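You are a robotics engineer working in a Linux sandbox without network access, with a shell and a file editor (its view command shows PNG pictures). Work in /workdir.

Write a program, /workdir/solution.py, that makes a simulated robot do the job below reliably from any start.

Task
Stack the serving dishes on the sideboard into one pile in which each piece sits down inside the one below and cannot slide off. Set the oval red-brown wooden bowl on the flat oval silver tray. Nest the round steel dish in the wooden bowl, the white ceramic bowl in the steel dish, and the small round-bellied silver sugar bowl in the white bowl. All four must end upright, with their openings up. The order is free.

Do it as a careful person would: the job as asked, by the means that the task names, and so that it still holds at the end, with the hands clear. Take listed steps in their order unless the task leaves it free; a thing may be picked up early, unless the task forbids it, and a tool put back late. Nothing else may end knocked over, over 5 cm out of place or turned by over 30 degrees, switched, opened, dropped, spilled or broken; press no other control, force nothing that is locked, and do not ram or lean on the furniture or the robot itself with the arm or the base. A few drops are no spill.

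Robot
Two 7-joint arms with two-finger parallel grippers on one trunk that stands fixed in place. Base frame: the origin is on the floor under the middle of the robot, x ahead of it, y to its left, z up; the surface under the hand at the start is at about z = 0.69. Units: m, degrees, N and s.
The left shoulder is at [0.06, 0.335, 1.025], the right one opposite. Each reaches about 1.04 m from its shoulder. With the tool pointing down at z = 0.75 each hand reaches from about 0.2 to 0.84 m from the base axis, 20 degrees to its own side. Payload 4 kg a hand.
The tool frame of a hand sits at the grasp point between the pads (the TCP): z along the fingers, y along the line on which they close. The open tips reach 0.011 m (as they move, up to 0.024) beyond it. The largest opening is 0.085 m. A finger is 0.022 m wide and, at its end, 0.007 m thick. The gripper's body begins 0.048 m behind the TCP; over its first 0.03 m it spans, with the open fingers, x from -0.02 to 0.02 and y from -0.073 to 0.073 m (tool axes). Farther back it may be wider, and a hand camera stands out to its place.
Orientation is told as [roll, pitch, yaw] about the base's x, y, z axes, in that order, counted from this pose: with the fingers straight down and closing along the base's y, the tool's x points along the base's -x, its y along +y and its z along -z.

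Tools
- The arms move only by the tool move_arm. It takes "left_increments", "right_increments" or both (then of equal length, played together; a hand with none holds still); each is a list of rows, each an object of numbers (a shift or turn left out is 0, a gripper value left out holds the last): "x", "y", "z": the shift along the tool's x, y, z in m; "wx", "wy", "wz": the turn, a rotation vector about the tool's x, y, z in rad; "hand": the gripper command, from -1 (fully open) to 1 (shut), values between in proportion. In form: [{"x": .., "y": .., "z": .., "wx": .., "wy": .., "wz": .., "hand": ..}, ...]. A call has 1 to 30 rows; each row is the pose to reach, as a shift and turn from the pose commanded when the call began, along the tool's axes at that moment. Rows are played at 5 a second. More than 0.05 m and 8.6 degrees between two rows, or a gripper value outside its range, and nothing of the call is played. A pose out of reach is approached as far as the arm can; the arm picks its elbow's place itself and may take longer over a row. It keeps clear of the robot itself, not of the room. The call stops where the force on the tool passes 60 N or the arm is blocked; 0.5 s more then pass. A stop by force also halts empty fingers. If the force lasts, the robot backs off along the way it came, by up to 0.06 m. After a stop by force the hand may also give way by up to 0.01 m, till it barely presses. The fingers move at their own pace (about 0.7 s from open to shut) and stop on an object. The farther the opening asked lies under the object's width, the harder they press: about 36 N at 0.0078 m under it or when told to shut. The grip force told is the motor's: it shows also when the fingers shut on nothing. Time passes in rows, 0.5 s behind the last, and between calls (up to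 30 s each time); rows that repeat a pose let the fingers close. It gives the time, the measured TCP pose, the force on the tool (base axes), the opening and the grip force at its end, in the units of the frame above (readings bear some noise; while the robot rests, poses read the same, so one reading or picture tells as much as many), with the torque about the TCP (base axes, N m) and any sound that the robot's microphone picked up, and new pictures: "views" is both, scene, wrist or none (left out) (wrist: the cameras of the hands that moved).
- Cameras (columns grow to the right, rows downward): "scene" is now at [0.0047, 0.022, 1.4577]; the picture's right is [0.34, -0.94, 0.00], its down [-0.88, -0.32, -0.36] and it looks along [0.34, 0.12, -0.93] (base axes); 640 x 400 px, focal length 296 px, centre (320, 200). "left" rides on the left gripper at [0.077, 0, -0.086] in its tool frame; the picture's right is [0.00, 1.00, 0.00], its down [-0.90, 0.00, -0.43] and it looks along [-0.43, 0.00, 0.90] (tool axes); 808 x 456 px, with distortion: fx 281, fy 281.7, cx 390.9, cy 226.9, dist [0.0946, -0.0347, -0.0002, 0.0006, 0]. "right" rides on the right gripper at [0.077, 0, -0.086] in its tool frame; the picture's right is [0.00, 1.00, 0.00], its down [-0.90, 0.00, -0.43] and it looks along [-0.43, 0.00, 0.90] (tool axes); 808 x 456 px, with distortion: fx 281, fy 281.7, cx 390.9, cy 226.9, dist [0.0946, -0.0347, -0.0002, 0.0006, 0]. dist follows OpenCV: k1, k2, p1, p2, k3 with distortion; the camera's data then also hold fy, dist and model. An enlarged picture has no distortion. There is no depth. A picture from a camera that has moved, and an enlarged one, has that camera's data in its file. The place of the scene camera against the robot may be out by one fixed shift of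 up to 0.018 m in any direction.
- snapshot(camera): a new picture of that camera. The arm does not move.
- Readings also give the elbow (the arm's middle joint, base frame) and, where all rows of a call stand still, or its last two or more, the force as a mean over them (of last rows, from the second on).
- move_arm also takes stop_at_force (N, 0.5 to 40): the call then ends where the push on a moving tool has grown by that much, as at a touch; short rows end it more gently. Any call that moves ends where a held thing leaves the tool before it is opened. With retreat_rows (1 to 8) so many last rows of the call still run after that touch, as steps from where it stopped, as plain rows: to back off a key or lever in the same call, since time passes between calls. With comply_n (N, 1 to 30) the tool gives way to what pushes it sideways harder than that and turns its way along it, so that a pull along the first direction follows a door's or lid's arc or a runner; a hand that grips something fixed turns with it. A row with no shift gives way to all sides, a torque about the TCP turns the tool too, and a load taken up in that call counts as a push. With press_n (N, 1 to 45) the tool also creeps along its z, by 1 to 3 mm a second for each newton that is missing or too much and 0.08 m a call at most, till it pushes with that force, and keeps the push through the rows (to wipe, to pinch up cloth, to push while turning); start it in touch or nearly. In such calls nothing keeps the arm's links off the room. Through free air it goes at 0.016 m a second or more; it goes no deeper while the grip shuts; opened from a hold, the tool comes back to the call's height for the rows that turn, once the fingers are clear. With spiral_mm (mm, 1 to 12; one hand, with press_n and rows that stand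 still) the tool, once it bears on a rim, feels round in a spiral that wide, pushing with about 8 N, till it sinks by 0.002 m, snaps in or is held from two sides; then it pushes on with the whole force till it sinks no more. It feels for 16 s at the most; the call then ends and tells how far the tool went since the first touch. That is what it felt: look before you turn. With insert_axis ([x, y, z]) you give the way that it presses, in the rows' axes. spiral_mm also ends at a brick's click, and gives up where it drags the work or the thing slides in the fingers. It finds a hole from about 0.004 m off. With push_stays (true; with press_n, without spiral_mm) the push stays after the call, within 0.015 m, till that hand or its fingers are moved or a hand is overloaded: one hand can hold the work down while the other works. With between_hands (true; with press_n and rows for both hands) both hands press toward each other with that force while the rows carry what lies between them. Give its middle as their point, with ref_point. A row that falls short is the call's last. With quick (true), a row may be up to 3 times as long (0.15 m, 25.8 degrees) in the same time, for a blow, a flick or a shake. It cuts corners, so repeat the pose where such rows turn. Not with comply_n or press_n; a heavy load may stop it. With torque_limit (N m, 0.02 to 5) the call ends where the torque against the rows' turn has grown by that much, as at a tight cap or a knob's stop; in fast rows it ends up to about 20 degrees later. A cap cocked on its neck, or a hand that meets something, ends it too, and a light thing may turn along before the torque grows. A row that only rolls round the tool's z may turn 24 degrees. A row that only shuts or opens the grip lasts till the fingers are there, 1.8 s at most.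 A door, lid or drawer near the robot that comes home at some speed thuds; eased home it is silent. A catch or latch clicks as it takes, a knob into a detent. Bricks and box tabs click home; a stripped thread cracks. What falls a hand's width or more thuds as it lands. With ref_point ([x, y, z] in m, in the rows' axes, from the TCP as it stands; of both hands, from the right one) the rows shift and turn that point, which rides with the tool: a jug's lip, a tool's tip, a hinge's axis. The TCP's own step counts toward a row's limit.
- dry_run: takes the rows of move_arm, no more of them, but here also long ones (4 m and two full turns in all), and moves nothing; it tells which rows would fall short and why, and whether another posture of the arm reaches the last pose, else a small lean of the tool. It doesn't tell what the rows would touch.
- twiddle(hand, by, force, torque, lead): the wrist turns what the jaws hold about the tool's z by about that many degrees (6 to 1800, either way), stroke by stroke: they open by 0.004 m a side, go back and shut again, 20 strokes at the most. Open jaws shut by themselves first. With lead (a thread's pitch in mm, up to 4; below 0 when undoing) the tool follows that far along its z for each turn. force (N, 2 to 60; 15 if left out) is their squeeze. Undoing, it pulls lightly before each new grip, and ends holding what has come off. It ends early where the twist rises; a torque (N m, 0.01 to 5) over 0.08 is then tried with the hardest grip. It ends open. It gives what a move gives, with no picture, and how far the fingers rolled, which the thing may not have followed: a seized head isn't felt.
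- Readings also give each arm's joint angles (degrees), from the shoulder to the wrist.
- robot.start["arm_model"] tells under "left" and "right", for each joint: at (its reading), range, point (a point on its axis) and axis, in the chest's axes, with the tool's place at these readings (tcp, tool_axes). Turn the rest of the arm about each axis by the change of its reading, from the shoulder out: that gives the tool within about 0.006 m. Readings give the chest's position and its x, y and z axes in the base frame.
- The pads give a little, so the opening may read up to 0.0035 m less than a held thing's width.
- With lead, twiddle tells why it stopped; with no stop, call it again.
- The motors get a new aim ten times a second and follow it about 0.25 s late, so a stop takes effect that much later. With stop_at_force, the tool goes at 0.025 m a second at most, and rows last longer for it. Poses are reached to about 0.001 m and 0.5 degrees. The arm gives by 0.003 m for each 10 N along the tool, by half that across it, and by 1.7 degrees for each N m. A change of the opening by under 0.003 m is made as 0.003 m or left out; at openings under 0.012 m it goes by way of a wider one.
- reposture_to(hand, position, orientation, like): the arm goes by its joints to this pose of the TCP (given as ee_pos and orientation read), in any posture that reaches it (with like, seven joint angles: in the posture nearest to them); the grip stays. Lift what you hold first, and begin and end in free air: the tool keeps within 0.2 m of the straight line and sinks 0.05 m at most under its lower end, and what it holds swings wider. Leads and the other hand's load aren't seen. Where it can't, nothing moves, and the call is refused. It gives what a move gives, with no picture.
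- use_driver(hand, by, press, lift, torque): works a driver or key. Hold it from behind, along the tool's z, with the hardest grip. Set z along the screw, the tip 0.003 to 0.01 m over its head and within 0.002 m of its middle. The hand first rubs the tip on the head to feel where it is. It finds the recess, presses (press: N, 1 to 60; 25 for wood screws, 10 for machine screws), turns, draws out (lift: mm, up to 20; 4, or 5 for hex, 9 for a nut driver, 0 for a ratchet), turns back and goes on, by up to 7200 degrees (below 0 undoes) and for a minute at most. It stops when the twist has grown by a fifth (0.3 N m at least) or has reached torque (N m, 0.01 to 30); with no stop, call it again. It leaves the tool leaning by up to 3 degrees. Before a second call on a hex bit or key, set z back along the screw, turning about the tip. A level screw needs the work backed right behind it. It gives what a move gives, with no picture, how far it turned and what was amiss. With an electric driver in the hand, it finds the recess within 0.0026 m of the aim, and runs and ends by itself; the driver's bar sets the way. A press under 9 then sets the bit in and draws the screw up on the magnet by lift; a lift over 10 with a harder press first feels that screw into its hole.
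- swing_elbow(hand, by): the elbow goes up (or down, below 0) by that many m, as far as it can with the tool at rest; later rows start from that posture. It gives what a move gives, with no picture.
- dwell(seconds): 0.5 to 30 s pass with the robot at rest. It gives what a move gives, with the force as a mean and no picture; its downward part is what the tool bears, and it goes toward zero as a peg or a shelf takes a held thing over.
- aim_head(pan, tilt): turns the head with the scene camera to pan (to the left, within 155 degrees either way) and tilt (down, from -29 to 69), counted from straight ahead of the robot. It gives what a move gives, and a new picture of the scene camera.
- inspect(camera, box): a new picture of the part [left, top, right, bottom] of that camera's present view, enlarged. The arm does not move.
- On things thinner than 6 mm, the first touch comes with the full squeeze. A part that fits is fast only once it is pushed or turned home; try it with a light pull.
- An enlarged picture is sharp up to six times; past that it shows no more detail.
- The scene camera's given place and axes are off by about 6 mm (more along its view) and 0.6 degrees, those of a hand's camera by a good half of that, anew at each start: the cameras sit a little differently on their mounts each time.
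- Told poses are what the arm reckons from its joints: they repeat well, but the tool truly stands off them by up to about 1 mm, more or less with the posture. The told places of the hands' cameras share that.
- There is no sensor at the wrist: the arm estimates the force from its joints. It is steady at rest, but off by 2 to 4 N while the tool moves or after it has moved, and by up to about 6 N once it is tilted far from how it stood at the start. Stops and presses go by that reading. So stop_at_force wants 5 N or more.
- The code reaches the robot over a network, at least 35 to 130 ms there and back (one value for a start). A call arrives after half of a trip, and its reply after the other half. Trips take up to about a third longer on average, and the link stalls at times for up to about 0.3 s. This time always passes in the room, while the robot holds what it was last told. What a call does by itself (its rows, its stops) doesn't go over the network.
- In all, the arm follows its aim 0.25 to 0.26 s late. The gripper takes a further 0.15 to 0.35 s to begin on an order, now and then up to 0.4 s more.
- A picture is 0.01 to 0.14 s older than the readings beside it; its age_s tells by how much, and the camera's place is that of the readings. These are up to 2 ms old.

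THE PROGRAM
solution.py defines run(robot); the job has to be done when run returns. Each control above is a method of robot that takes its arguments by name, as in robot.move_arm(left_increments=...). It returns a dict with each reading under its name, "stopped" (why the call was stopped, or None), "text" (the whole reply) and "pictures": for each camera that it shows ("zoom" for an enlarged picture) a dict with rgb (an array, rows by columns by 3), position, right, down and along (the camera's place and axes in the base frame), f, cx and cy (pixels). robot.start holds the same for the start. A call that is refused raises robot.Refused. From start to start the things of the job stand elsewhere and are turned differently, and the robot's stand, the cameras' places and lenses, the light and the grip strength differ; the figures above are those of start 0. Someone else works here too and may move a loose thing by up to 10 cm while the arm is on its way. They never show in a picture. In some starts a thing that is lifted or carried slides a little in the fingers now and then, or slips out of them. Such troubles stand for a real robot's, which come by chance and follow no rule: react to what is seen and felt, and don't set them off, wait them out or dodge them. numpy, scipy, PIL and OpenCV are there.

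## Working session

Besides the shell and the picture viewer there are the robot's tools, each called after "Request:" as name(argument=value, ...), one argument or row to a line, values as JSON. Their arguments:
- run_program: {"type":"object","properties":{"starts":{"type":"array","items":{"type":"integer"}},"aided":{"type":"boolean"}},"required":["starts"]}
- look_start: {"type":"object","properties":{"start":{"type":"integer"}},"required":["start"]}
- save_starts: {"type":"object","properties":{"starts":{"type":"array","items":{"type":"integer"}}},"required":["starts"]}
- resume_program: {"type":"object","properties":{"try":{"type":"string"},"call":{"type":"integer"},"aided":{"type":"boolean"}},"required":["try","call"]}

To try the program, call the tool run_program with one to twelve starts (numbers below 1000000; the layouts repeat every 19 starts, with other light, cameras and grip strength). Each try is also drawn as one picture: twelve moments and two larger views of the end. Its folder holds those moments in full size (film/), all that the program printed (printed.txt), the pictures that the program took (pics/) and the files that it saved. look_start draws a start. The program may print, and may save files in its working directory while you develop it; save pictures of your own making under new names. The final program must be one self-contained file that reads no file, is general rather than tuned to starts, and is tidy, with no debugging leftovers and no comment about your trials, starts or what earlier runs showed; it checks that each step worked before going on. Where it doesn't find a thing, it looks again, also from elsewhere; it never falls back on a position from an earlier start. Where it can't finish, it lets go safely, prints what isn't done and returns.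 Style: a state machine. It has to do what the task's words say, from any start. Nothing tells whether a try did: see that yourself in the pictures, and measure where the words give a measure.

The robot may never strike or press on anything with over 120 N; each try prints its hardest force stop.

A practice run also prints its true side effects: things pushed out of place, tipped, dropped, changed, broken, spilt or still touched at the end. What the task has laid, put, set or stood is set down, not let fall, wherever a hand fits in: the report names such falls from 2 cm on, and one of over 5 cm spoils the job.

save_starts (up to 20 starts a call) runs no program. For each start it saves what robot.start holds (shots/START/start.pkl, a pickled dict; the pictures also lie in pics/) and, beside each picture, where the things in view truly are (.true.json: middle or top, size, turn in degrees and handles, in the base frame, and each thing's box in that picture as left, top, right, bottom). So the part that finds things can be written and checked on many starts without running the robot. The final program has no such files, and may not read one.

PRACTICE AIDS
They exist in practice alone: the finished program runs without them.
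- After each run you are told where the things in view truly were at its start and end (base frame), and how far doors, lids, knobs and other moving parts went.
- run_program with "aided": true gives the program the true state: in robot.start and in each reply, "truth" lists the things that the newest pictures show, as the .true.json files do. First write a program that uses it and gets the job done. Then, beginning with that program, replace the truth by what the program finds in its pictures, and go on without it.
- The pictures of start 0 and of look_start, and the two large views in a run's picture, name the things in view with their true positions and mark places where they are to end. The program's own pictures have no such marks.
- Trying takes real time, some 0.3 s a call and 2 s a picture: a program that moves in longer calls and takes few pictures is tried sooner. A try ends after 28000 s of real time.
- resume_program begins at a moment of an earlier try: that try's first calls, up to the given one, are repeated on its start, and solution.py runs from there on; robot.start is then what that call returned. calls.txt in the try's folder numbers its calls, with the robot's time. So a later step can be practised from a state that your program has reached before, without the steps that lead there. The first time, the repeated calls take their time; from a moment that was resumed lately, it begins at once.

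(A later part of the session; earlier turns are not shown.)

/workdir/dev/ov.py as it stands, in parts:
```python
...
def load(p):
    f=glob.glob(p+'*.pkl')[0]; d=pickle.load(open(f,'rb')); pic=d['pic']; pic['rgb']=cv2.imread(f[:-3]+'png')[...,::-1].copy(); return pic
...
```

```bash
cd /workdir; cat runs/010_start26/trace.txt | cut -c1-260
```

```text
 24  54s SWEEP  sugar 1.17/4.5 0.68/4.6 0.64/4.7 e1,3,-1 y-1 | white 1.65/4.3 0.77/4.2 0.37/4.3 e0,-1,0 | steel 1.60/4.2 0.67/3.6 0.53/6.6 e0,-1,0 | wood 1.31/5.8 0.69/5.2 0.57/5.9 e1,-1,0 y-0 | tray 1.57/6.5 0.70/3.7 0.84/6.1 e1,1,1
 26  82s CHOOSE right wood->tray side -24->178 yaw -114->88
 30  93s REACH  1.51/0.9 e-1,-2,0 y1 | !!@30  row 12 (right hand): the force on the tool changed by as much as | >>> The fingers met something at the wooden bowl.
 38 105s SURVEY sugar 1.33/2.0 e1,2,-1 y-1 | white 1.14/1.3 e2,-2,0 | steel 1.26/1.7 e1,0,0 | wood 1.23/3.9 e2,-1,0 y-0 | tray 1.70/3.0 e1,1,1
 40 110s CHOOSE right wood->tray side 134->156 yaw -124->-102
 45 122s REACH  1.43/0.8 e-1,0,0 y-2 | 1.33/0.7 e-2,0,0 y-4
 47 125s GRIP   w0.0064 Fz-3
 50 129s CARRY  HELD 1.01,1.18,1.16/1.2 e6,1,-4 t2/2 y2 lean-20 pitch0 deep16 | tray 1.78/1.0 e2,1,1
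 53 132s CARRY  HELD 1.14,1.13,1.12/1.2 e4,1,-2 t1/1 y2 lean-20 pitch1 deep16 | tray 1.58/1.1 e3,3,1
 55 132s CARRY  HELD 1.25,1.31,1.31/1.3 e3,0,-4 t2/1 y-3 lean-18 pitch-1 deep13 | tray 1.35/0.7 e3,4,1
 56 137s LOWER  w0.0064 Fz-2
 65 151s SURVEY sugar 1.33/2.0 e1,1,-1 y-1 | white 1.74/0.9 e2,-1,0 | steel 1.42/1.2 e1,-1,0 | wood 1.34/3.8 e1,-1,-3 y-1 | tray c1.10 e3,4,1
 67 155s CHOOSE right steel->wood side 15->-90 yaw -75->-180
 72 167s REACH  1.58/0.9 e-1,-1,0 | 1.43/0.8 e-1,-3,0
 74 170s GRIP   w0.0043 Fz-3
 77 176s CARRY  HELD 0.58,1.13,1.19/1.1 e-2,-6,-5 t5/8 lean-17 pitch1 deep12 | wood 1.45/1.0 e2,-1,-3 y-2
 80 179s CARRY  HELD 0.95,1.14,1.15/1.4 e-2,2,0 t3/3 lean-20 pitch2 deep20 | wood 1.46/1.0 e2,-2,-3 y-1
 83 183s CARRY  HELD 1.13,1.19,1.25/1.4 e-1,1,1 t1/1 lean-20 pitch1 deep21 | wood 1.27/1.3 e1,-1,-3 y-1
 85 183s CARRY  HELD 1.30,1.34,1.35/1.5 e1,0,0 t1/0 lean-22 pitch1 deep22 | wood 1.13/0.9 e-1,1,-3 y-4
 86 189s LOWER  w0.0043 Fz3
 95 201s SURVEY sugar 1.11/2.7 1.10/2.7 1.10/2.7 0.57/1.3 0.49/3.9 e1,1,-1 y-1 | white 1.27/1.3 e2,-1,0 | steel 1.36/3.9 e1,-1,0 t0/2 | wood c1.03 e0,1,-3 y-4 | tray c1.04 e3,4,1
 97 208s CHOOSE right white->steel side 120->120 yaw -150->-150
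102 219s REACH  1.67/0.9 e0,0,0 | 1.55/0.8 e0,-1,0
104 222s GRIP   w0.0028 Fz-3
107 228s CARRY  HELD 1.77,1.78,1.78/0.7 e-1,0,-1 t5/5 lean-13 pitch1 deep17 | steel 1.37/1.0 e2,1,0 t0/2
110 232s CARRY  HELD 1.40,1.40,1.45/1.0 e0,0,0 lean-13 pitch1 deep18 | steel 1.39/1.0 e2,1,0 t0/2 | SHORT@110 (row 7: joint 1 at its end (1 is at the shoulder); short by 0.023 m and 0.0
113 234s CARRY  HELD 1.41,1.45,1.45/1.1 e0,0,0 lean-13 pitch1 deep17 | steel 1.38/1.0 e2,1,0 t0/2 | SHORT@113 (row 2: joint 1 at its end (1 is at the shoulder); short by 0.01 m and 0.0 
116 236s CARRY  HELD 1.40,1.46,1.45/1.1 e0,0,0 t0/1 lean-13 pitch1 deep17 | steel 1.38/1.0 e2,1,0 t0/2 | SHORT@116 (row 2: joint 1 at its end (1 is at the shoulder); short by 0.011 m and 1.0
119 238s CARRY  HELD 1.38,1.44,1.44/1.1 e0,-1,0 t0/1 lean-13 pitch1 deep17 | steel 1.39/1.0 e2,1,0 t0/2 | SHORT@119 (row 2: joint 1 at its end (1 is at the shoulder); short by 0.011 m and 1.0 | >>> The white bowl can't be carried on.
122 242s CARRY  HELD 1.39,1.46,1.46/1.1 e0,-1,0 t0/1 lean-13 pitch1 deep17
125 246s CARRY  HELD 1.39,1.40,1.41/1.0 e1,-1,0 t0/1 lean-13 pitch1 deep17
127 246s CARRY  HELD 1.72,1.73,1.73/0.7 e0,-1,0 lean-13 pitch1 deep18
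128 249s LOWER  w0.0028 Fz3
137 262s SURVEY sugar 1.36/2.0 e1,1,-1 y-1 | white 1.65/1.7 e0,0,0 | steel 1.33/3.0 e1,0,0 t0/2 | wood c1.04 e0,1,-3 y-4 | tray c1.16 e3,4,1
139 267s CHOOSE right white->steel side 90->120 yaw 0->30
145 282s REACH  1.66/0.9 e0,-1,0 | 1.54/0.8 e0,-2,0
147 285s GRIP   w0.0032 Fz-4
150 291s CARRY  HELD 1.61,1.74,1.76/0.7 e1,-2,-1 t6/6 lean-13 pitch1 deep17 | steel 1.37/1.0 e2,1,0 t0/2
153 294s CARRY  HELD 1.44,1.44,1.47/1.1 e1,-2,0 t1/1 lean-14 pitch0 deep18 | steel 1.39/1.0 e2,1,0 t0/2 | SHORT@153 (row 7: joint 1 at its end (1 is at the shoulder); short by 0.02 m and 1.0 
156 296s CARRY  HELD 1.48,1.48,1.48/1.2 e1,-1,0 t1/0 lean-14 pitch1 deep18 | steel 1.38/1.0 e2,1,0 t0/2 | SHORT@156 (row 2: joint 1 at its end (1 is at the shoulder); short by 0.009 m and 1.0
159 298s CARRY  HELD 1.49,1.49,1.49/1.2 e1,-2,-1 lean-14 pitch1 deep17 | steel 1.40/1.0 e2,1,0 t0/2 | SHORT@159 (row 2: joint 1 at its end (1 is at the shoulder); short by 0.009 m and 1.0
162 300s CARRY  HELD 1.48,1.48,1.47/1.2 e1,-2,0 t0/1 lean-14 pitch1 deep17 | steel 1.39/1.0 e2,1,0 t0/2 | SHORT@162 (row 2: joint 1 at its end (1 is at the shoulder); short by 0.012 m and 1.0 | >>> The white bowl can't be carried on.
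165 304s CARRY  HELD 1.46,1.46,1.47/1.2 e1,-2,-1 t0/1 lean-14 pitch1 deep18
168 308s CARRY  HELD 1.50,1.51,1.50/0.9 e1,-2,0 lean-14 pitch1 deep18
170 308s CARRY  HELD 1.79,1.80,1.79/0.7 e1,-2,-1 lean-14 pitch1 deep18
171 311s LOWER  w0.0032 Fz3
181 330s SURVEY sugar 1.35/2.0 e2,1,-1 y-1 | white 1.67/1.8 e1,-1,0 | steel 1.32/3.0 e1,0,0 t0/2 | wood c1.02 e0,1,-3 y-4 | tray c1.17 e3,4,1
183 335s CHOOSE right white->steel side 120->120 yaw -150->-150
188 346s REACH  1.52/0.9 e1,0,0 | 1.46/0.8 e1,-1,0
190 350s GRIP   w0.0028 Fz-2
193 356s CARRY  HELD 1.79,1.79,1.79/0.7 e1,0,0 t5/5 lean-13 pitch0 deep17 | steel 1.40/1.0 e2,1,0 t0/2
196 361s CARRY  HELD 1.44,1.43,1.47/1.0 e1,0,0 lean-13 pitch0 deep18 | steel 1.39/1.0 e2,1,0 t0/2
199 365s CARRY  HELD 1.44,1.45,1.48/1.1 e-1,0,0 lean-13 pitch0 deep18 | steel 1.34/1.5 e-1,1,0 t0/2
201 365s CARRY  HELD 1.50,1.51,1.50/1.1 e-1,-1,0 lean-13 pitch1 deep17 | steel 0.92/0.8 0.95/0.9 0.81/0.4 0.33/1.3 0.87/0.9 e8,-8,-27 t0/2
202 371s LOWER  !!@202  row 17 (right hand): the force on the tool changed by as much as | w0.0028 Fz2
211 385s SURVEY sugar 1.36/2.0 e1,1,-1 y-1 | white 1.20/3.2 e0,0,0 t0/8 | steel  e6,-9,-27 t0/8 | wood 0.97/1.8 0.97/1.8 0.35/1.8 0.45/1.7 e-3,1,-3 y-3 | tray c0.94 e3,4,1
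213 393s CHOOSE >>> The white bowl has to go to a free spot first. | left white->None side -75->-75 yaw 15->15
219 408s REACH  1.28/0.9 e4,3,0 t0/8 | 1.06/0.8 e2,2,0 t0/8
221 411s GRIP   **MOVED@220 wooden bowl [0.333, 0.18, 0.722]->[0.336, 0.187, 0.722] yaw 90.0->84.0 tilt 0 | **MOVED@220 steel parts dish [0.332, 0.182, 0.738]->[0.336, 0.189, 0.738] yaw -74.0->-79.0 tilt 7 | **MOVED@221 steel parts dish [0.336, 0.189, 0.738]->
224 414s CARRY  HELD 0.56,1.23,1.19/1.2 e2,1,1 t8/7 lean-15 pitch-0 deep10
227 418s CARRY  HELD 1.32,1.34,1.33/1.0 e2,2,1 t1/1 lean-16 pitch-0 deep8
229 418s CARRY  HELD 1.69,1.69,1.69/0.7 e1,2,0 t0/1 lean-17 pitch-0 deep7
230 424s LOWER  w0.0056 Fz0
240 440s SURVEY sugar 0.94/1.5 0.95/1.5 0.95/1.5 0.85/1.0 0.48/3.0 e1,1,-1 y-1 | white 1.60/2.9 e1,1,0 | steel 0.82/3.0 0.82/3.0 0.58/3.0 0.28/2.8 1.41/3.0 e1,0,0 t0/1 | wood c0.70 e-7,-3,-3 y3 | tray c1.16 e3,4,1
242 450s CHOOSE left white->steel side -75->-75 yaw 15->15
248 464s REACH  1.73/0.9 e2,1,0 | 1.70/0.8 e1,2,0
250 467s GRIP   w0.0043 Fz-2
253 472s CARRY  HELD 1.67,1.65,1.70/0.7 e0,11,-6 t6/6 lean-13 pitch2 deep13 | steel 0.47/0.4 0.74/0.6 0.43/0.5 0.46/0.5 0.54/0.6 e8,5,-27 t0/1
256 476s CARRY  HELD 1.32,1.34,1.35/0.9 e-3,23,-13 t3/2 lean-11 pitch3 deep0 | steel 1.14/0.3 1.25/0.4 0.63/0.2 0.49/0.7 1.27/0.4 e1,1,0 t0/1
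258 476s CARRY  HELD 0.91,0.96,1.00/1.2 e-3,33,-22 t4/4 lean-9 pitch6 deep-12 | steel 1.14/1.0 e1,2,0 t0/1
259 481s LOWER  w0.0043 Fz-0
269 498s SURVEY sugar 1.12/1.8 e2,2,-1 y-1 | white 1.08/3.8 0.53/4.0 0.46/3.9 0.39/3.7 1.11/3.8 e-5,42,-49 t0/9 | steel 0.63/1.7 0.56/2.5 0.48/2.0 0.59/1.2 0.82/2.3 NONE | wood c0.50 0.64/2.7 0.67/2.6 0.34/2.7 0.33/2.4 NONE | tray c0.98 e3,4,1
291 552s SWEEP  sugar 1.18/4.5 e1,3,-1 y-1 | white 0.63/6.3 0.65/6.2 0.52/6.6 0.51/6.3 1.11/6.2 NONE | steel 0.41/3.1 0.62/4.2 0.56/4.2 0.43/5.1 0.56/4.3 NONE | wood c0.41 0.64/4.8 0.64/4.8 0.47/3.8 0.20/4.7 NONE | tray c0.79 e3,4,1 | >>> Not found: white bowl
313 619s SWEEP  sugar 1.15/4.5 e1,3,-1 y-1 | white 0.65/6.3 0.66/6.3 0.52/6.6 0.47/6.6 1.12/6.2 e1,3,-8 t0/9 | steel  e4,-32,0 t0/16 | wood c0.56 e-7,-3,-3 y3 | tray c0.83 e3,4,1
315 630s CHOOSE >>> The white bowl has to go to a free spot first. | left white->None side -75->-75 yaw 15->15
321 645s REACH  1.31/0.9 e1,7,-8 t0/9 | 1.00/0.8 e1,3,-8 t0/9
323 648s GRIP   w0.0032 Fz-3
326 651s CARRY  HELD 0.84,0.91,1.22/0.9 e-2,21,-13 t6/6 lean-12 pitch4 deep23
329 655s CARRY  HELD 1.39,1.34,1.33/0.8 e-2,21,-11 t0/4 lean-12 pitch4 deep23
331 655s CARRY  HELD 1.58,1.63,1.46/0.6 e-3,20,-9 t1/4 lean-13 pitch4 deep26
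332 661s LOWER  w0.0032 Fz-2
342 678s SURVEY sugar 1.34/1.0 e1,2,-1 y-1 | white 1.52/3.0 e1,1,0 | steel 1.21/2.7 e0,-9,-5 t23/14 | wood 0.81/1.9 0.65/2.1 0.45/1.3 0.37/2.0 e-8,-3,-3 y3 | tray c1.06 e3,4,1
344 686s CHOOSE >>> The steel dish doesn't sit right. | left steel->wood side -120->-93 yaw 152->177
349 696s REACH  1.30/0.9 e1,-9,-7 t24/14 | 1.36/0.8 e-1,1,0 t32/32 | **MOVED@348 steel parts dish [0.337, 0.185, 0.738]->[0.338, 0.189, 0.744] yaw -76.0->-73.0 tilt 32 | >>> The steel dish isn't between the fingers.
352 699s RELEASE **MOVED@350 wooden bowl [0.338, 0.184, 0.722]->[0.336, 0.178, 0.722] yaw 84.0->82.0 tilt 0
357 706s SURVEY sugar 0.84/2.4 0.82/2.4 0.82/2.4 0.82/2.4 0.50/2.9 e1,2,-1 y-1 | white 1.54/2.9 e1,-1,0 | steel 1.32/3.2 e0,0,0 t12/10 | wood 0.98/2.2 0.96/2.2 0.54/2.1 0.47/1.5 e-6,3,-3 y5 | tray c0.99 e3,4,1
359 716s CHOOSE >>> The steel dish doesn't sit right. | right steel->wood side -119->-93 yaw -28->-3
364 728s REACH  1.57/0.9 e-1,0,1 t11/10 | !!@364  row 9 (right hand): the force on the tool changed by as much as  | >>> The fingers met something at the steel dish.
372 741s SURVEY sugar 1.19/2.5 e0,2,-1 y2 | white 1.54/2.7 e1,-1,0 | steel 1.17/3.9 e1,5,1 t0/10 | wood c0.81 e-6,3,-3 y5 | tray c1.19 e3,4,1
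374 746s CHOOSE left white->steel side -75->-73 yaw 15->17
380 761s REACH  1.73/0.9 e1,1,0 | 1.71/0.8 e1,2,0
382 764s GRIP   w0.0028 Fz-4
385 768s CARRY  HELD 1.74,1.80,1.66/0.6 e1,2,0 t5/5 lean-13 pitch0 deep18 | steel 0.52/0.3 0.90/0.6 0.93/0.3 0.36/1.2 0.62/0.6 e6,6,-26 t0/10
388 772s CARRY  HELD 1.38,1.41,1.38/0.9 e2,2,0 t0/1 lean-13 pitch0 deep18 | steel 0.00/0.0 1.18/0.5 0.56/0.7 0.65/0.2 1.10/0.5 e16,94,-26 t0/10
391 777s CARRY  HELD 1.25,1.27,1.29/1.0 e0,8,-3 t1/0 lean-13 pitch1 deep15 | steel 1.04/0.4 1.04/0.4 0.54/1.1 0.79/0.5 0.95/0.7 e7,89,-35 t6/10
393 777s CARRY  HELD 1.16,1.29,1.29/1.0 e2,3,0 t2/2 lean-13 pitch0 deep17 | steel 0.87/1.2 0.81/1.7 0.86/1.2 0.40/1.8 1.12/1.5 NONE
396 783s CARRY  HELD 1.30,1.30,1.30/1.0 e2,3,0 t2/2 lean-13 pitch0 deep17 | steel 0.89/1.2 0.88/1.2 0.82/1.7 0.34/1.8 1.13/1.5 e1,1,1 t0/8
398 783s CARRY  HELD 1.25,1.26,1.27/1.1 e0,8,-4 t2/1 lean-13 pitch2 deep15 | steel 0.92/1.0 0.87/1.2 0.97/0.6 0.41/1.6 0.93/1.1 e1,1,1 t0/8
399 789s LOWER  w0.0028 Fz0
409 806s SURVEY sugar 1.00/2.0 1.00/2.0 1.00/2.0 1.00/2.0 0.61/3.7 e0,2,-1 y2 | white 1.30/3.4 e1,0,-2 t0/3 | steel  e1,2,1 t0/7 | wood c0.64 e-6,3,-3 y4 | tray c1.01 e3,4,1
411 812s CHOOSE left sugar->white side 180->-178 yaw 90->92
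416 823s REACH  1.36/0.9 e-1,2,-1 y2 | 0.02/0.7 e74,53,-1 y4 | **MOVED@415 silver sugar bowl [0.349, 0.534, 0.729]->[0.284, 0.481, 0.729] yaw -77.0->-79.0 tilt 0 | >>> The sugar bowl isn't between the fingers.
424 834s SURVEY sugar -0.17/2.4 1.01/2.7 0.43/2.9 0.88/1.1 0.63/3.0 NONE | white 1.33/2.8 e1,-1,-2 t0/3 | steel  e1,2,1 t0/7 | wood c0.68 e-6,3,-3 y4 | tray c1.31 e3,4,1
446 885s SWEEP  sugar -0.15/4.5 0.53/6.5 0.51/6.2 0.48/6.7 0.56/5.9 NONE | white 1.40/5.9 e1,0,-2 t0/3 | steel  e1,2,1 t0/7 | wood c0.64 e-6,3,-3 y4 | tray c0.97 e3,4,1 | >>> Not found: sugar bowl
446 885s GIVE_UP >>> Not done: the sugar bowl doesn't sit in the white bowl.
```

```bash
cd /workdir; cat runs/010_start19/trace.txt | cut -c1-200 | tail -12; cat dev/calls.py; cat dev/t11.py; cat dev/mkdata.py; cat dev/common.py; ls runs/010_start37 runs/010_start37/film
```

```text
100 201s CARRY  HELD 1.60,1.60,1.64/1.5 e3,-1,0 t0/1 lean-14 pitch-1 deep10 | steel 1.45/1.2 e1,0,0 t0/1
102 201s CARRY  HELD 1.57,1.58,1.58/1.5 e4,-1,-2 t1/0 lean-14 pitch-1 deep9 | steel 1.35/0.8 e3,-2,0 t0/1
103 206s LOWER  w0.0028 Fz4
112 222s SURVEY sugar 1.43/2.1 e1,0,-1 y0 | white 1.29/3.2 e4,-1,-3 t0/1 | steel  e3,-2,0 t0/3 | wood c0.83 e-1,1,0 y-1 | tray c1.17 e1,1,1
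114 226s CHOOSE left sugar->white side 150->144 yaw 60->54
120 240s REACH  1.53/0.9 e-1,1,-1 y0 | 1.31/0.7 e-1,2,-1 y0
122 243s GRIP   w0.0092 Fz-4
125 248s CARRY  HELD 0.85,0.97,1.02/1.0 e-2,1,1 t5/0 y-0 lean7 pitch-1 deep22 | white 1.23/0.9 e5,4,-3 t0/1
127 248s CARRY  HELD 0.79,0.83,0.83/1.1 e-3,1,2 t2/3 y-2 lean9 pitch-0 deep21 | white 1.23/1.5 e1,1,-3 t0/1
128 254s LOWER  !!@128  row 24 (left hand): the force on the tool changed by as much as  | w0.0088 Fz-0
137 268s SURVEY sugar 0.80/2.9 0.52/3.3 0.48/3.3 0.48/3.4 0.82/2.9 e-3,1,2 y-3 | white c0.98 e1,1,-3 | steel  e3,-2,0 t0/2 | wood c0.81 e-1,1,0 y-1 | tray c1.02 e1,1,1
137 268s CHOOSE >>> The pile is complete.
import pickle,sys,numpy as np
log=pickle.load(open(f'/workdir/runs/{sys.argv[1]}/log.pkl','rb')); a,b=int(sys.argv[2]),int(sys.argv[3]); name=sys.argv[4] if len(sys.argv)>4 else None
for i in range(a,min(b+1,len(log))):
    n,kw,rep=log[i]; h=next((k.split('_')[0] for k in kw if k.endswith('increments')),None)
    s=f'{i} {n} {h or kw.get("camera") or ""}'
    if n=='move_arm': s+=' %d rows t%.1f pos%s ori%s F%s w%.4f gf%s %s'%(len(kw[h+'_increments']),rep['t'],np.round(rep[h+'_ee_pos'],3).tolist(),np.round(rep[h+'_orientation']).tolist(),rep[h+'_wrist_force'],rep[h+'_grip_width'],rep[h+'_grip_force'],(rep['stopped'] or '')[:60])+(' SOUND '+str(rep['sound']) if rep.get('sound') else '')
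    for t in rep.get('truth') or []:
        if name and t['name']==name and 'centre' in t: s+=' | %s yaw %s tilt %s'%(t['centre'],t.get('yaw'),t.get('tilt'))
    print(s)
exec(open('/workdir/dev/common.py').read())
ims=[]
for a in sys.argv[1:]:
    run,idx=a.split(':'); D=data(run)
    for i in map(int,idx.split(',')):
        i=max(k for k in D if k<=i); s=D[i]; v=dview(s)
        im=show(v,[(d,true_pose(d,s['truth'][TN[d]]),(0,255,0)) for d in PILE if TN[d] in s['fresh']])
        cv2.putText(im,f'{run} {i} {s["hand"]}',(5,15),0,0.5,(255,255,0),1); ims.append(im)
save(ims)
"""mkdata.py RUN..: all hand pictures of aided runs with truth and the mount correction -> data/RUN.pkl"""
exec(open('/workdir/dev/common.py').read())
import os; os.makedirs('/workdir/data',exist_ok=True)
for run in sys.argv[1:]:
    log=pickle.load(open(f'/workdir/runs/{run}/log.pkl','rb')); rd={}; out=[]; truth={}
    for i,(name,kw,rep) in enumerate(log):
        rd.update(rep); fresh={t['name']:t for t in rep.get('truth') or [] if 'centre' in t}; truth={**truth,**fresh}
        if name=='snapshot' and kw['camera'] in SIDE:
            h=kw['camera']; tools={k:(np.array(rd[k+'_ee_pos']),turn('xyz',rd[k+'_orientation'])@TOOL_DOWN,rd[k+'_grip_width']) for k in SIDE}
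            out.append(dict(i=i,hand=h,pic=rep['pictures'][h],tools=tools,truth=truth,fresh=set(fresh)))
    M={}
    for h in SIDE:
        S=[s for s in out if s['hand']==h][:5]; M[h]=mount_error([dview(s) for s in S],Pose(*S[-1]['tools'][h][:2]))
    for s in out: s['mount']=M[s['hand']]
    pickle.dump(out,open(f'/workdir/data/{run}.pkl','wb')); print(run,len(out),{h:np.round(M[h]*1000,1).tolist() for h in M})
import sys,pickle,glob,time; sys.path.insert(0,'/workdir/dev')
exec(''.join(open(f).read() for f in sorted(glob.glob('/workdir/src/p*_*.py'))))
import ov
T=pickle.load(open('/workdir/dev/truth19.pkl','rb'))
TN={TRAY:'silver tray',WOOD:'wooden bowl',STEEL:'steel parts dish',WHITE:'water bowl',SUGAR:'silver sugar bowl'}
def true_pose(d,t):
    c=np.array(t['centre'],float); yaw=t['yaw']
    if d is SUGAR: c[:2]-=0.0105*np.array([np.cos(np.radians(yaw)),np.sin(np.radians(yaw))])
    c[2]+=d.height/2
    return level(c,yaw)
def shots(run):
    """(call index, hand, picture, tool pose, opening, truth) for each hand picture of a run"""
    log=pickle.load(open(f'/workdir/runs/{run}/log.pkl','rb')); rd={}; out=[]
    for i,(name,kw,rep) in enumerate(log):
        rd.update(rep)
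        for h,p in rep['pictures'].items():
            if h in SIDE and i:
                p=dict(p); p['rgb']=cv2.imdecode(np.frombuffer(p['rgb'],np.uint8),1)
                out.append((i,h,p,Pose(np.array(rd[h+'_ee_pos']),turn('xyz',rd[h+'_orientation'])@TOOL_DOWN),rd[h+'_grip_width'],{t['name']:t for t in rep.get('truth') or [] if 'centre' in t}))
    return out
def show(v,items=(),mask=True):
    im=np.clip(np.exp(v.log)-12,0,255).astype(np.uint8)
    if mask:
        cs,_=cv2.findContours((v.clear<.5).astype(np.uint8),cv2.RETR_LIST,cv2.CHAIN_APPROX_NONE); cv2.drawContours(im,cs,-1,(0,0,255),1)
    for d,pose,col in items:
        for p in v.project(pose.place(d.rim(0,60))): cv2.circle(im,(int(p[0]*16),int(p[1]*16)),12,col,-1,cv2.LINE_AA,4)
    return im
def sweep(run,n=5):
    S=shots(run); out=[]; M={}
    for h in ('right','left'):
        vs=[mkview(p,t,w) for i,hh,p,t,w,_ in S if hh==h][:n]; M[h]=m=mount_error(vs)
        for v in vs: v.remount(m)
        out+=vs
    return out,M

def mkview(p,t,w): return View(p,[t.place(x) for x in finger_parts(w)])
def dview(s):
    p=dict(s['pic']); p['rgb']=cv2.imdecode(np.frombuffer(p['rgb'],np.uint8),1); h=s['hand']
    own,far=[s['tools'][k] for k in (h,other(h))]
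    v=View(p,[Pose(*own[:2]).place(x) for x in finger_parts(own[2])]+[Pose(*far[:2]).place(hand_points(far[2]))])
    v.remount(s.get('mount',np.zeros(6))); v.rgb=p['rgb']; return v
def data(run): return {s['i']:s for s in pickle.load(open(f'/workdir/data/{run}.pkl','rb'))}
def save(ims,name='a',cols=2):
    from PIL import Image
    ims=list(ims); ims+=[ims[0]*0]*(-len(ims)%cols)
    Image.fromarray(np.vstack([np.hstack(ims[i:i+cols]) for i in range(0,len(ims),cols)])).save(f'/workdir/dev/{name}.png')
runs/010_start37:
calls.txt
film
film.png
log.pkl
pics
printed.txt
solution.py
trace.txt

runs/010_start37/film:
00_0s.png
01_29s.png
02_43s.png
03_83s.png
04_96s.png
05_121s.png
06_140s.png
07_167s.png
08_192s.png
09_232s.png
10_261s.png
11_292s.png
```

```bash
cd /workdir; python dev/calls.py 010_start37 118 148 'silver sugar bowl' | cut -c1-230; python dev/mkdata.py 010_start37 010_start26 010_start19; python dev/t11.py 010_start37:121,122,124,125,127,128,130,131
```

```text
118 snapshot left | [0.327, 0.579, 0.729] yaw 29.0 tilt 0
119 move_arm left 3 rows t249.0 pos[0.285, 0.574, 0.772] ori[12.0, -0.0, 90.0] F[-0.5, -0.7, 1.2] w0.0092 gf34.7  | [0.325, 0.579, 0.729] yaw 29.0 tilt 0
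120 move_arm left 4 rows t250.4 pos[0.284, 0.575, 0.797] ori[12.0, -0.0, 90.0] F[-1.7, 0.4, -0.6] w0.0092 gf34.6  | [0.324, 0.579, 0.752] yaw 29.0 tilt 1
121 snapshot left | [0.323, 0.579, 0.753] yaw 29.0 tilt 1
122 snapshot right | [0.324, 0.579, 0.753] yaw 29.0 tilt 1
123 move_arm left 9 rows t253.9 pos[0.292, 0.474, 0.852] ori[6.0, 3.0, 88.0] F[-0.8, 0.1, -2.1] w0.0092 gf34.5  | [0.336, 0.475, 0.812] yaw 28.0 tilt 6
124 snapshot left | [0.336, 0.475, 0.812] yaw 28.0 tilt 6
125 snapshot right | [0.336, 0.475, 0.812] yaw 28.0 tilt 6
126 move_arm left 12 rows t257.9 pos[0.311, 0.294, 0.887] ori[9.0, 0.0, 86.0] F[-0.6, 0.2, -1.9] w0.0092 gf34.9  | [0.353, 0.295, 0.844] yaw 24.0 tilt 2
127 snapshot left | [0.353, 0.295, 0.844] yaw 24.0 tilt 2
128 snapshot right | [0.353, 0.295, 0.844] yaw 24.0 tilt 2
129 move_arm left 8 rows t261.3 pos[0.308, 0.31, 0.884] ori[1.0, 31.0, 83.0] F[-1.2, 0.5, -2.3] w0.0092 gf34.8  | [0.353, 0.289, 0.851] yaw 23.0 tilt 33
130 snapshot left | [0.353, 0.289, 0.851] yaw 23.0 tilt 33
131 snapshot right | [0.353, 0.289, 0.851] yaw 23.0 tilt 33
132 move_arm left 6 rows t264.3 pos[0.308, 0.317, 0.877] ori[0.0, 52.0, 80.0] F[-1.0, -0.5, -0.8] w0.0092 gf34.3  | [0.351, 0.284, 0.852] yaw 17.0 tilt 53
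133 snapshot left | [0.351, 0.284, 0.852] yaw 17.0 tilt 53
134 snapshot right | [0.351, 0.284, 0.852] yaw 17.0 tilt 53
135 move_arm left 11 rows t269.2 pos[0.313, 0.328, 0.881] ori[24.0, 64.0, 100.0] F[-2.5, -0.3, -1.2] w0.0092 gf34.7  | [0.35, 0.29, 0.855] yaw 12.0 tilt 65
136 snapshot left | [0.35, 0.29, 0.855] yaw 12.0 tilt 65
137 snapshot right | [0.35, 0.29, 0.855] yaw 12.0 tilt 65
138 move_arm left 30 rows t277.0 pos[0.315, 0.318, 0.801] ori[13.0, 62.0, 91.0] F[-0.8, 0.2, -1.6] w0.0092 gf34.7  | [0.354, 0.28, 0.776] yaw 13.0 tilt 62
139 move_arm left 3 rows t278.2 pos[0.315, 0.318, 0.8] ori[13.0, 62.0, 90.0] F[-1.6, -1.9, 1.7] w0.0092 gf35.4  | [0.354, 0.28, 0.776] yaw 12.0 tilt 63
140 move_arm left 3 rows t279.8 pos[0.315, 0.318, 0.799] ori[13.0, 62.0, 90.0] F[-1.0, -1.0, -0.1] w0.0224 gf0.1  | [0.355, 0.277, 0.775] yaw 15.0 tilt 58
141 move_arm left 9 rows t282.2 pos[0.333, 0.387, 0.836] ori[13.0, 62.0, 90.0] F[-0.8, -0.2, 0.3] w0.0224 gf0.2  | [0.359, 0.277, 0.774] yaw 17.0 tilt 58
142 snapshot left | [0.359, 0.277, 0.774] yaw 17.0 tilt 58
143 snapshot right | [0.359, 0.277, 0.774] yaw 17.0 tilt 58
144 move_arm left 22 rows t287.7 pos[0.311, 0.3, 1.09] ori[0.0, 20.0, -180.0] F[-0.7, -1.1, 0.0] w0.0224 gf0.1  | [0.359, 0.277, 0.774] yaw 17.0 tilt 58
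145 move_arm left 3 rows t290.0 pos[0.311, 0.3, 1.09] ori[0.0, 20.0, -180.0] F[-0.9, -1.2, -0.1] w0.0851 gf0.1  | [0.359, 0.277, 0.774] yaw 17.0 tilt 58
146 move_arm right 3 rows t291.3 pos[0.31, -0.3, 1.09] ori[-0.0, 20.0, 180.0] F[-0.2, 1.3, -0.1] w0.0851 gf0.1  | [0.359, 0.277, 0.774] yaw 17.0 tilt 58
147 snapshot left | [0.359, 0.277, 0.774] yaw 17.0 tilt 58
148 snapshot right | [0.359, 0.277, 0.774] yaw 17.0 tilt 58
010_start37 68 {'left': [1.3, 1.6, -5.3, 3.6, 2.0, -0.0], 'right': [2.2, 2.6, 0.9, -3.5, 5.5, 2.4]}
010_start26 200 {'left': [0.8, 2.5, 3.7, 3.0, -3.4, -5.9], 'right': [-0.1, -2.7, -1.7, -1.6, 0.4, 6.7]}
010_start19 60 {'left': [0.1, 1.4, -2.7, -9.0, -1.6, 0.8], 'right': [2.2, 2.0, 0.9, 5.2, -4.0, 1.6]}
```

View /workdir/dev/a.png

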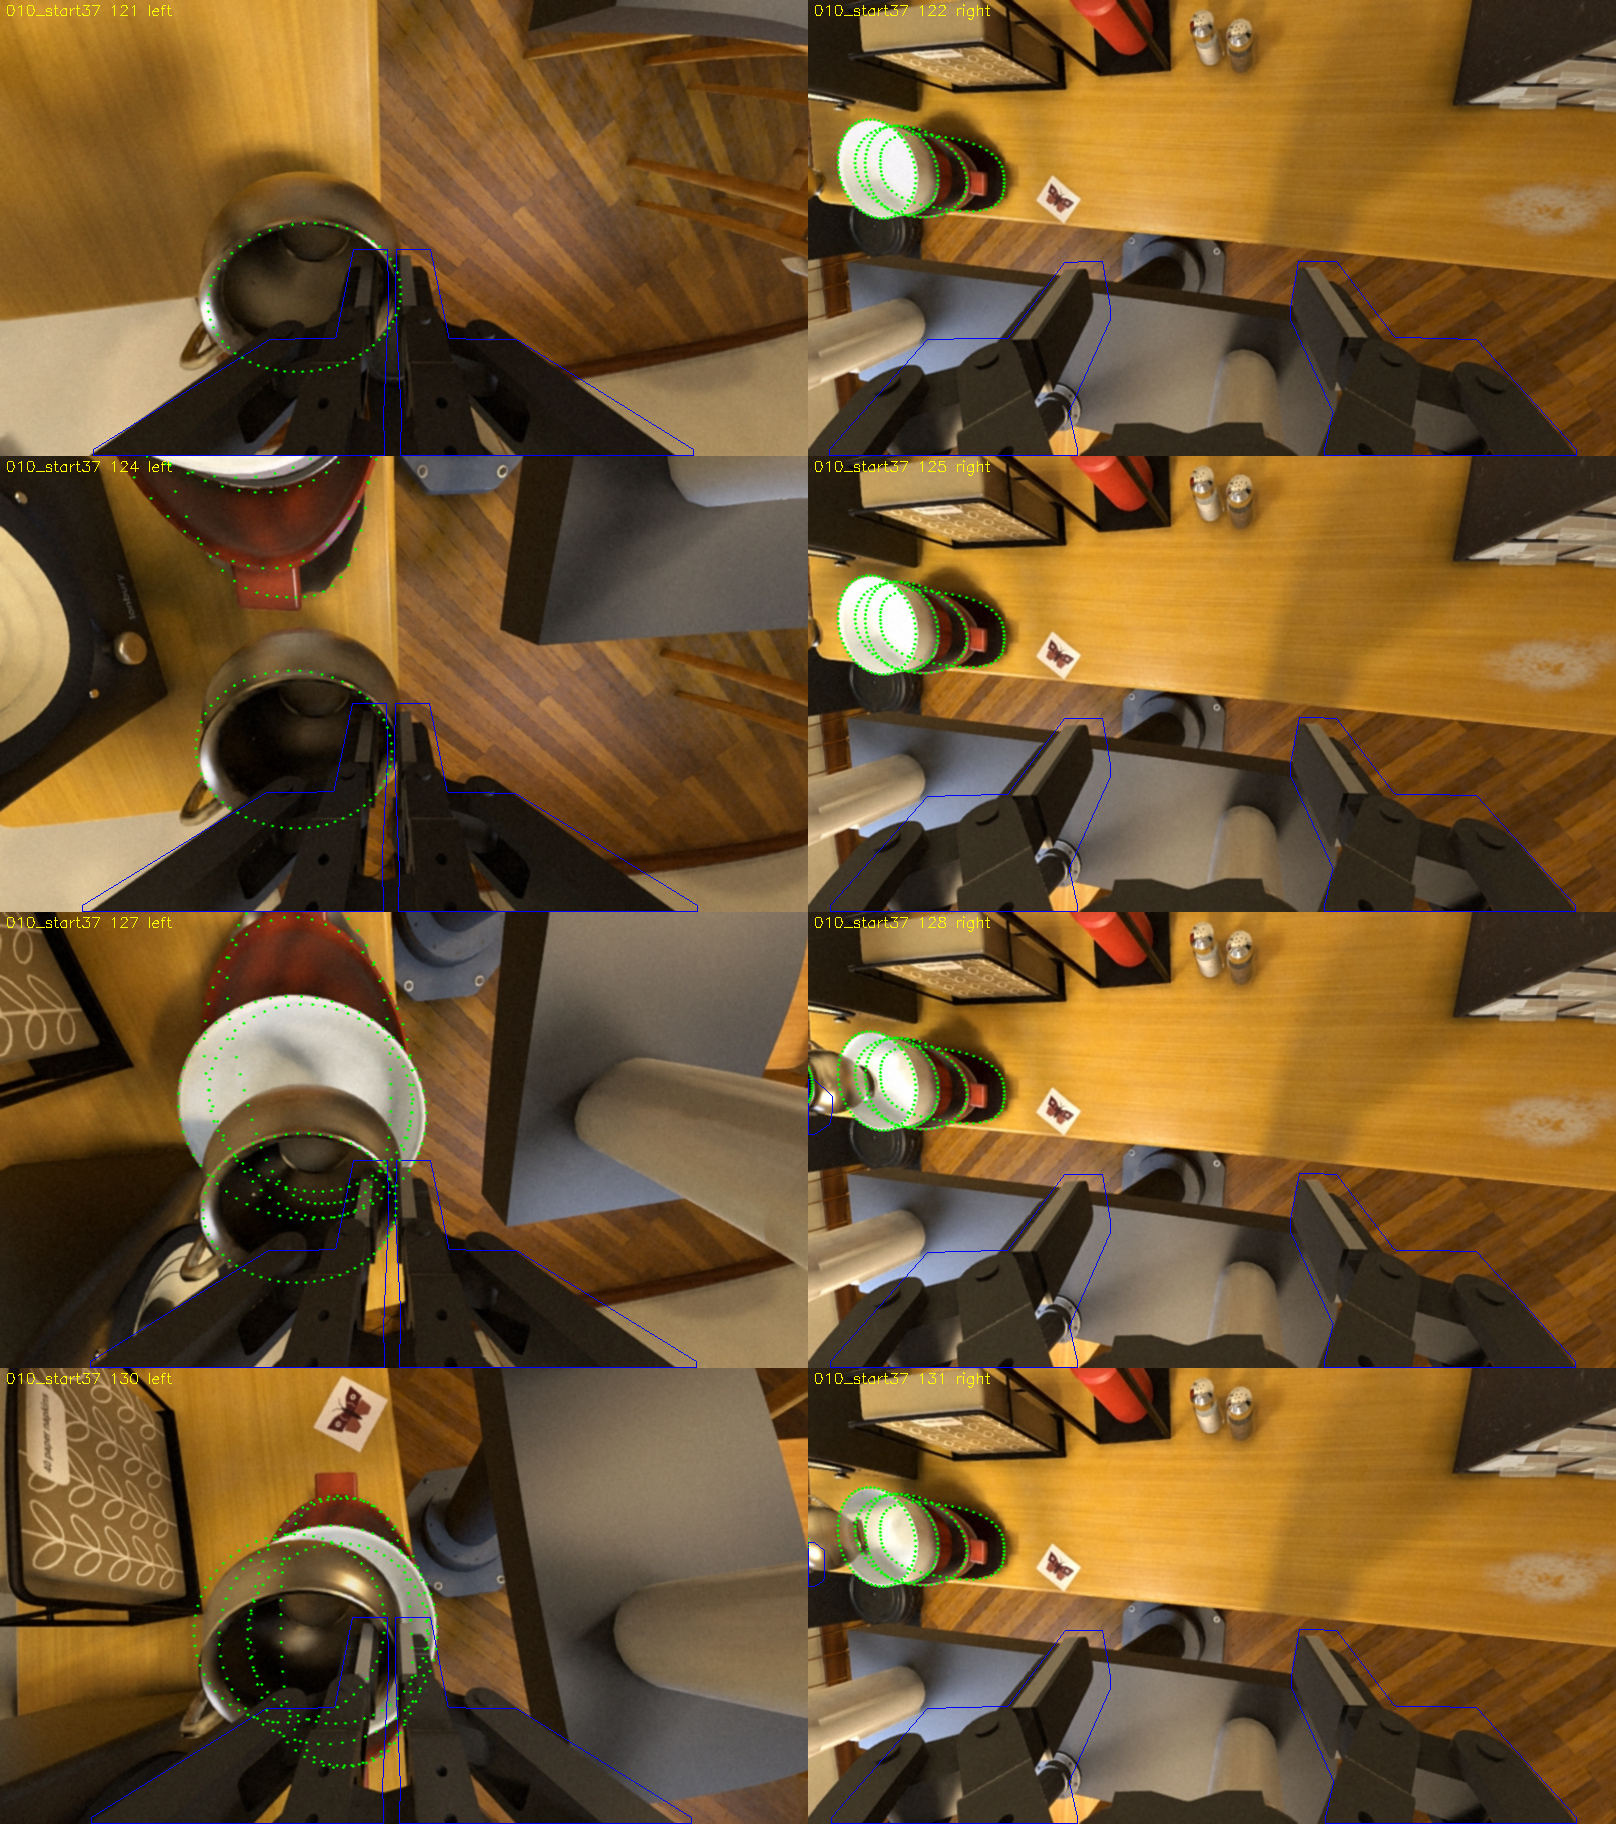

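```bash
cd /workdir; python - <<'E'
import pickle,numpy as np
log=pickle.load(open('runs/010_start26/log.pkl','rb')); last={}
for i,(n,kw,rep) in enumerate(log):
    for t in rep.get('truth') or []:
        if 'centre' in t and t['name'] not in ('wooden bowl','steel parts dish','water bowl','silver sugar bowl'):
            k=(tuple(t['centre']),t.get('yaw'))
            if t['name'] not in last: print(t['name'],t['centre'],t.get('size'),t.get('yaw'))
            elif last[t['name']]!=k: print('   ',i,t['name'],k)
            last[t['name']]=k
E
python dev/calls.py 010_start26 28 31 | cut -c1-200;python dev/calls.py 010_start26 104 119 | grep move | cut -c1-200; python dev/calls.py 010_start26 216 224 | grep move| cut -c1-200; python dev/calls.py 010_start26 413 417 'silver sugar bowl'| cut -c1-200; python - <<'E'
import pickle
log=pickle.load(open('/workdir/runs/010_start26/log.pkl','rb'))
for i in (104,107,110,113,116,119,193,196,199): print(i,log[i][2]['right_joint angles'],log[i][2]['right_elbow'])
print(log[110][2]['text'])
print([ (j['range']) for j in log[0][2]['arm_model']['right']['joints']] if 'joints' in log[0][2]['arm_model']['right'] else log[0][2]['arm_model']['right'])
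E
```

```text
silver tray [0.331, 0.176, 0.695] [0.278, 0.134, 0.011] -92.0
top left small parts cabinet drawer [0.509, -0.675, 0.938] None None
second left small parts cabinet drawer [0.509, -0.675, 0.865] None None
top second small parts cabinet drawer [0.509, -0.772, 0.938] None None
third left small parts cabinet drawer [0.509, -0.675, 0.792] None None
second second small parts cabinet drawer [0.509, -0.772, 0.865] None None
candle lantern [0.55, -0.147, 0.792] [0.13, 0.13, 0.204] -86.0
pillar candle [0.55, -0.147, 0.751] [0.08, 0.08, 0.11] -90.0
sealed napkin carton [0.488, 0.085, 0.764] [0.2, 0.05, 0.14] -87.0
top third small parts cabinet drawer [0.509, -0.869, 0.938] None None
third second small parts cabinet drawer [0.509, -0.772, 0.792] None None
loudspeaker [0.499, 0.364, 0.825] [0.172, 0.17, 0.27] -93.0
speaker volume knob [0.405, 0.399, 0.736] None None
pepper shaker [0.502, -0.331, 0.734] [0.042, 0.042, 0.088] -90.0
salt shaker [0.514, -0.281, 0.734] [0.042, 0.042, 0.088] -90.0
napkin stand [0.488, 0.09, 0.767] [0.231, 0.07, 0.154] -87.0
top sideboard drawer [0.368, -0.238, 0.565] None None
moth sticker [0.265, -0.005, 0.691] None None
window end sideboard door [0.229, 0.294, 0.446] None None
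bottom left small parts cabinet drawer [0.509, -0.675, 0.719] None None
bottom second small parts cabinet drawer [0.509, -0.772, 0.719] None None
middle sideboard drawer [0.367, -0.238, 0.428] None None
    391 loudspeaker ((0.502, 0.365, 0.825), -92.0)
    391 speaker volume knob ((0.408, 0.399, 0.736), None)
28 move_arm right 20 rows t89.9 pos[0.401, -0.241, 0.809] ori[-18.0, -0.0, -114.0] F[-0.2, -0.4, 1.8] w0.0356 gf0.0 
29 snapshot right
30 move_arm right 16 rows t93.2 pos[0.39, -0.236, 0.772] ori[-18.0, 1.0, -112.0] F[0.1, 0.8, 1.4] w0.0356 gf0.1 stopped in row 12 (right hand): the force on the tool change
31 move_arm right 9 rows t95.6 pos[0.413, -0.246, 0.849] ori[-18.0, 0.0, -113.0] F[-1.1, -0.7, 1.4] w0.0356 gf0.1 
104 move_arm right 4 rows t222.5 pos[0.523, -0.477, 0.779] ori[8.0, 0.0, -150.0] F[-2.8, -1.5, -2.9] w0.0028 gf27.3 
107 move_arm right 20 rows t228.1 pos[0.347, -0.223, 0.776] ori[13.0, 1.0, -150.0] F[-0.6, -1.3, -0.3] w0.0028 gf27.2 
110 move_arm right 18 rows t231.6 pos[0.347, -0.146, 0.776] ori[13.0, 1.0, -150.0] F[-2.4, -0.5, -2.6] w0.0028 gf27.5 
113 move_arm right 13 rows t233.6 pos[0.348, -0.144, 0.777] ori[13.0, 1.0, -150.0] F[-1.2, -1.4, -0.7] w0.0028 gf27.7 
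116 move_arm right 13 rows t235.6 pos[0.349, -0.143, 0.777] ori[13.0, 1.0, -150.0] F[-2.4, -0.9, -0.1] w0.0028 gf27.7 
119 move_arm right 13 rows t237.6 pos[0.35, -0.14, 0.777] ori[13.0, 1.0, -151.0] F[-1.3, -2.1, 0.2] w0.0028 gf27.2 
216 move_arm left 4 rows t403.5 pos[0.355, 0.096, 0.854] ori[8.0, 0.0, 15.0] F[-0.7, -1.8, 0.3] w0.0364 gf0.1 
218 move_arm left 16 rows t407.7 pos[0.356, 0.108, 0.796] ori[8.0, 0.0, 15.0] F[0.6, -2.2, 1.2] w0.0364 gf0.0 
220 move_arm left 3 rows t409.7 pos[0.356, 0.108, 0.796] ori[8.0, -0.0, 15.0] F[-1.6, -1.8, 2.6] w0.0064 gf30.9 
221 move_arm left 4 rows t411.1 pos[0.356, 0.109, 0.82] ori[8.0, -0.0, 15.0] F[-1.6, -0.6, -2.7] w0.0052 gf30.3 
224 move_arm left 8 rows t414.3 pos[0.349, 0.012, 0.838] ori[16.0, -0.0, 15.0] F[0.6, -0.2, -1.9] w0.0056 gf30.8 
413 move_arm left 20 rows t819.0 pos[0.327, 0.546, 0.83] ori[12.0, 0.0, 90.0] F[-0.5, -2.8, 1.0] w0.0360 gf0.0  | [0.349, 0.534, 0.729] yaw -77.0 tilt 0
414 snapshot left | [0.349, 0.534, 0.729] yaw -77.0 tilt 0
415 move_arm left 16 rows t823.2 pos[0.313, 0.546, 0.772] ori[12.0, 0.0, 90.0] F[0.5, -1.9, 0.1] w0.0360 gf0.0  | [0.284, 0.481, 0.729] yaw -79.0 tilt 0
416 snapshot left | [0.284, 0.481, 0.729] yaw -79.0 tilt 0
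417 move_arm left 9 rows t826.0 pos[0.329, 0.546, 0.851] ori[12.0, 0.0, 90.0] F[0.9, -1.8, -0.4] w0.0360 gf0.0  | [0.284, 0.481, 0.729] yaw -79.0 tilt 0
104 [124.3, -65.5, 108.9, 105.9, 78.0, 68.3, -15.0] [0.2859, -0.6361, 1.2051]
107 [164.9, -59.3, 108.0, 135.6, 81.1, 69.4, -83.3] [0.4101, -0.4099, 1.245]
110 [175.2, -77.6, 92.4, 126.7, 82.0, 94.1, -91.1] [0.469, -0.3521, 1.121]
113 [175.3, -75.5, 94.0, 126.2, 81.2, 91.4, -90.7] [0.465, -0.3511, 1.136]
116 [175.3, -75.5, 94.1, 126.0, 81.2, 91.4, -90.5] [0.465, -0.3511, 1.136]
119 [175.5, -75.5, 94.2, 125.8, 81.5, 91.3, -91.0] [0.465, -0.3501, 1.1359]
193 [64.3, 38.6, 44.5, 133.6, -40.3, 20.3, 41.4] [0.1819, -0.093, 1.351]
196 [93.1, 46.8, 48.8, 94.8, -24.7, 58.1, -9.0] [0.0508, -0.0201, 1.309]
199 [88.5, 64.1, 45.6, 48.7, -28.5, 84.8, -27.2] [0.077, 0.0501, 1.205]
t: 231.6
left_ee_pos: [0.3108, 0.5845, 1.0699]
left_orientation: [12.0, 18.3, -180.0]
left_wrist_force: [0.6, -1.7, 0.1]
left_moment: [0.23, 0.2, -0.13]
left_grip_width: 0.0853
left_grip_force: 0.1
left_joint angles: [-118.1, 45.2, -104.2, 97.0, 27.6, 80.1, 15.7]
left_elbow: [-0.0901, 0.5831, 1.326]
right_ee_pos: [0.3473, -0.1455, 0.7761]
right_orientation: [13.4, 0.8, -149.9]
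right_wrist_force: [-2.4, -0.5, -2.6]
right_moment: [0.29, -0.35, 0.15]
right_grip_width: 0.0028
right_grip_force: 27.5
right_joint angles: [175.2, -77.6, 92.4, 126.7, 82.0, 94.1, -91.1]
right_elbow: [0.469, -0.3521, 1.121]
right hand out of reach, approached as far as the arm can: row 7 (row 7: joint 1 at its end (1 is at the shoulder); short by 0.023 m and 0.0 degrees)
right joints allow a turn about the tool's z of: [80.0, -260.0]
chest position: [-0.0001, -0.0001, 1.0246]
chest axes: [[1.0, 0.0, 0.0], [0.0, 1.0, 0.0], [0.0, 0.0, 1.0]]
head pan, tilt: [-6.2, 55.7]
{'at': [-0.3, 19.85, 39.33, 82.7, -12.56, 81.84, -140.19], 'range': [[-175.0, 175.0], [-126.0, 126.0], [-175.0, 175.0], [2.0, 145.0], [-175.0, 175.0], [-117.0, 117.0], [-175.0, 175.0]], 'point': [[0.06, -0.33, -0.1284], [0.06, -0.3354, 0.0], [0.1314, -0.3421, 0.1979], [0.2067, -0.3376, 0.3944], [0.3692, -0.4645, 0.3636], [0.45, -0.5314, 0.3486], [0.4502, -0.5313, 0.1812]], 'axis': [[0.0, 0.0, 1.0], [0.0052, 1.0, 0.0], [-0.3396, 0.0018, -0.9406], [0.6001, 0.7704, -0.2152], [-0.7615, 0.6326, 0.1411], [0.639, 0.7692, 0.0001], [-0.0006, 0.0004, 1.0]], 'slides': [False, False, False, False, False, False, False], 'tcp': [0.4503, -0.5314, 0.0391], 'tool_axes': [[-1.0, -0.0017, -0.0006], [-0.0017, 1.0, -0.0004], [0.0006, -0.0004, -1.0]]}
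```

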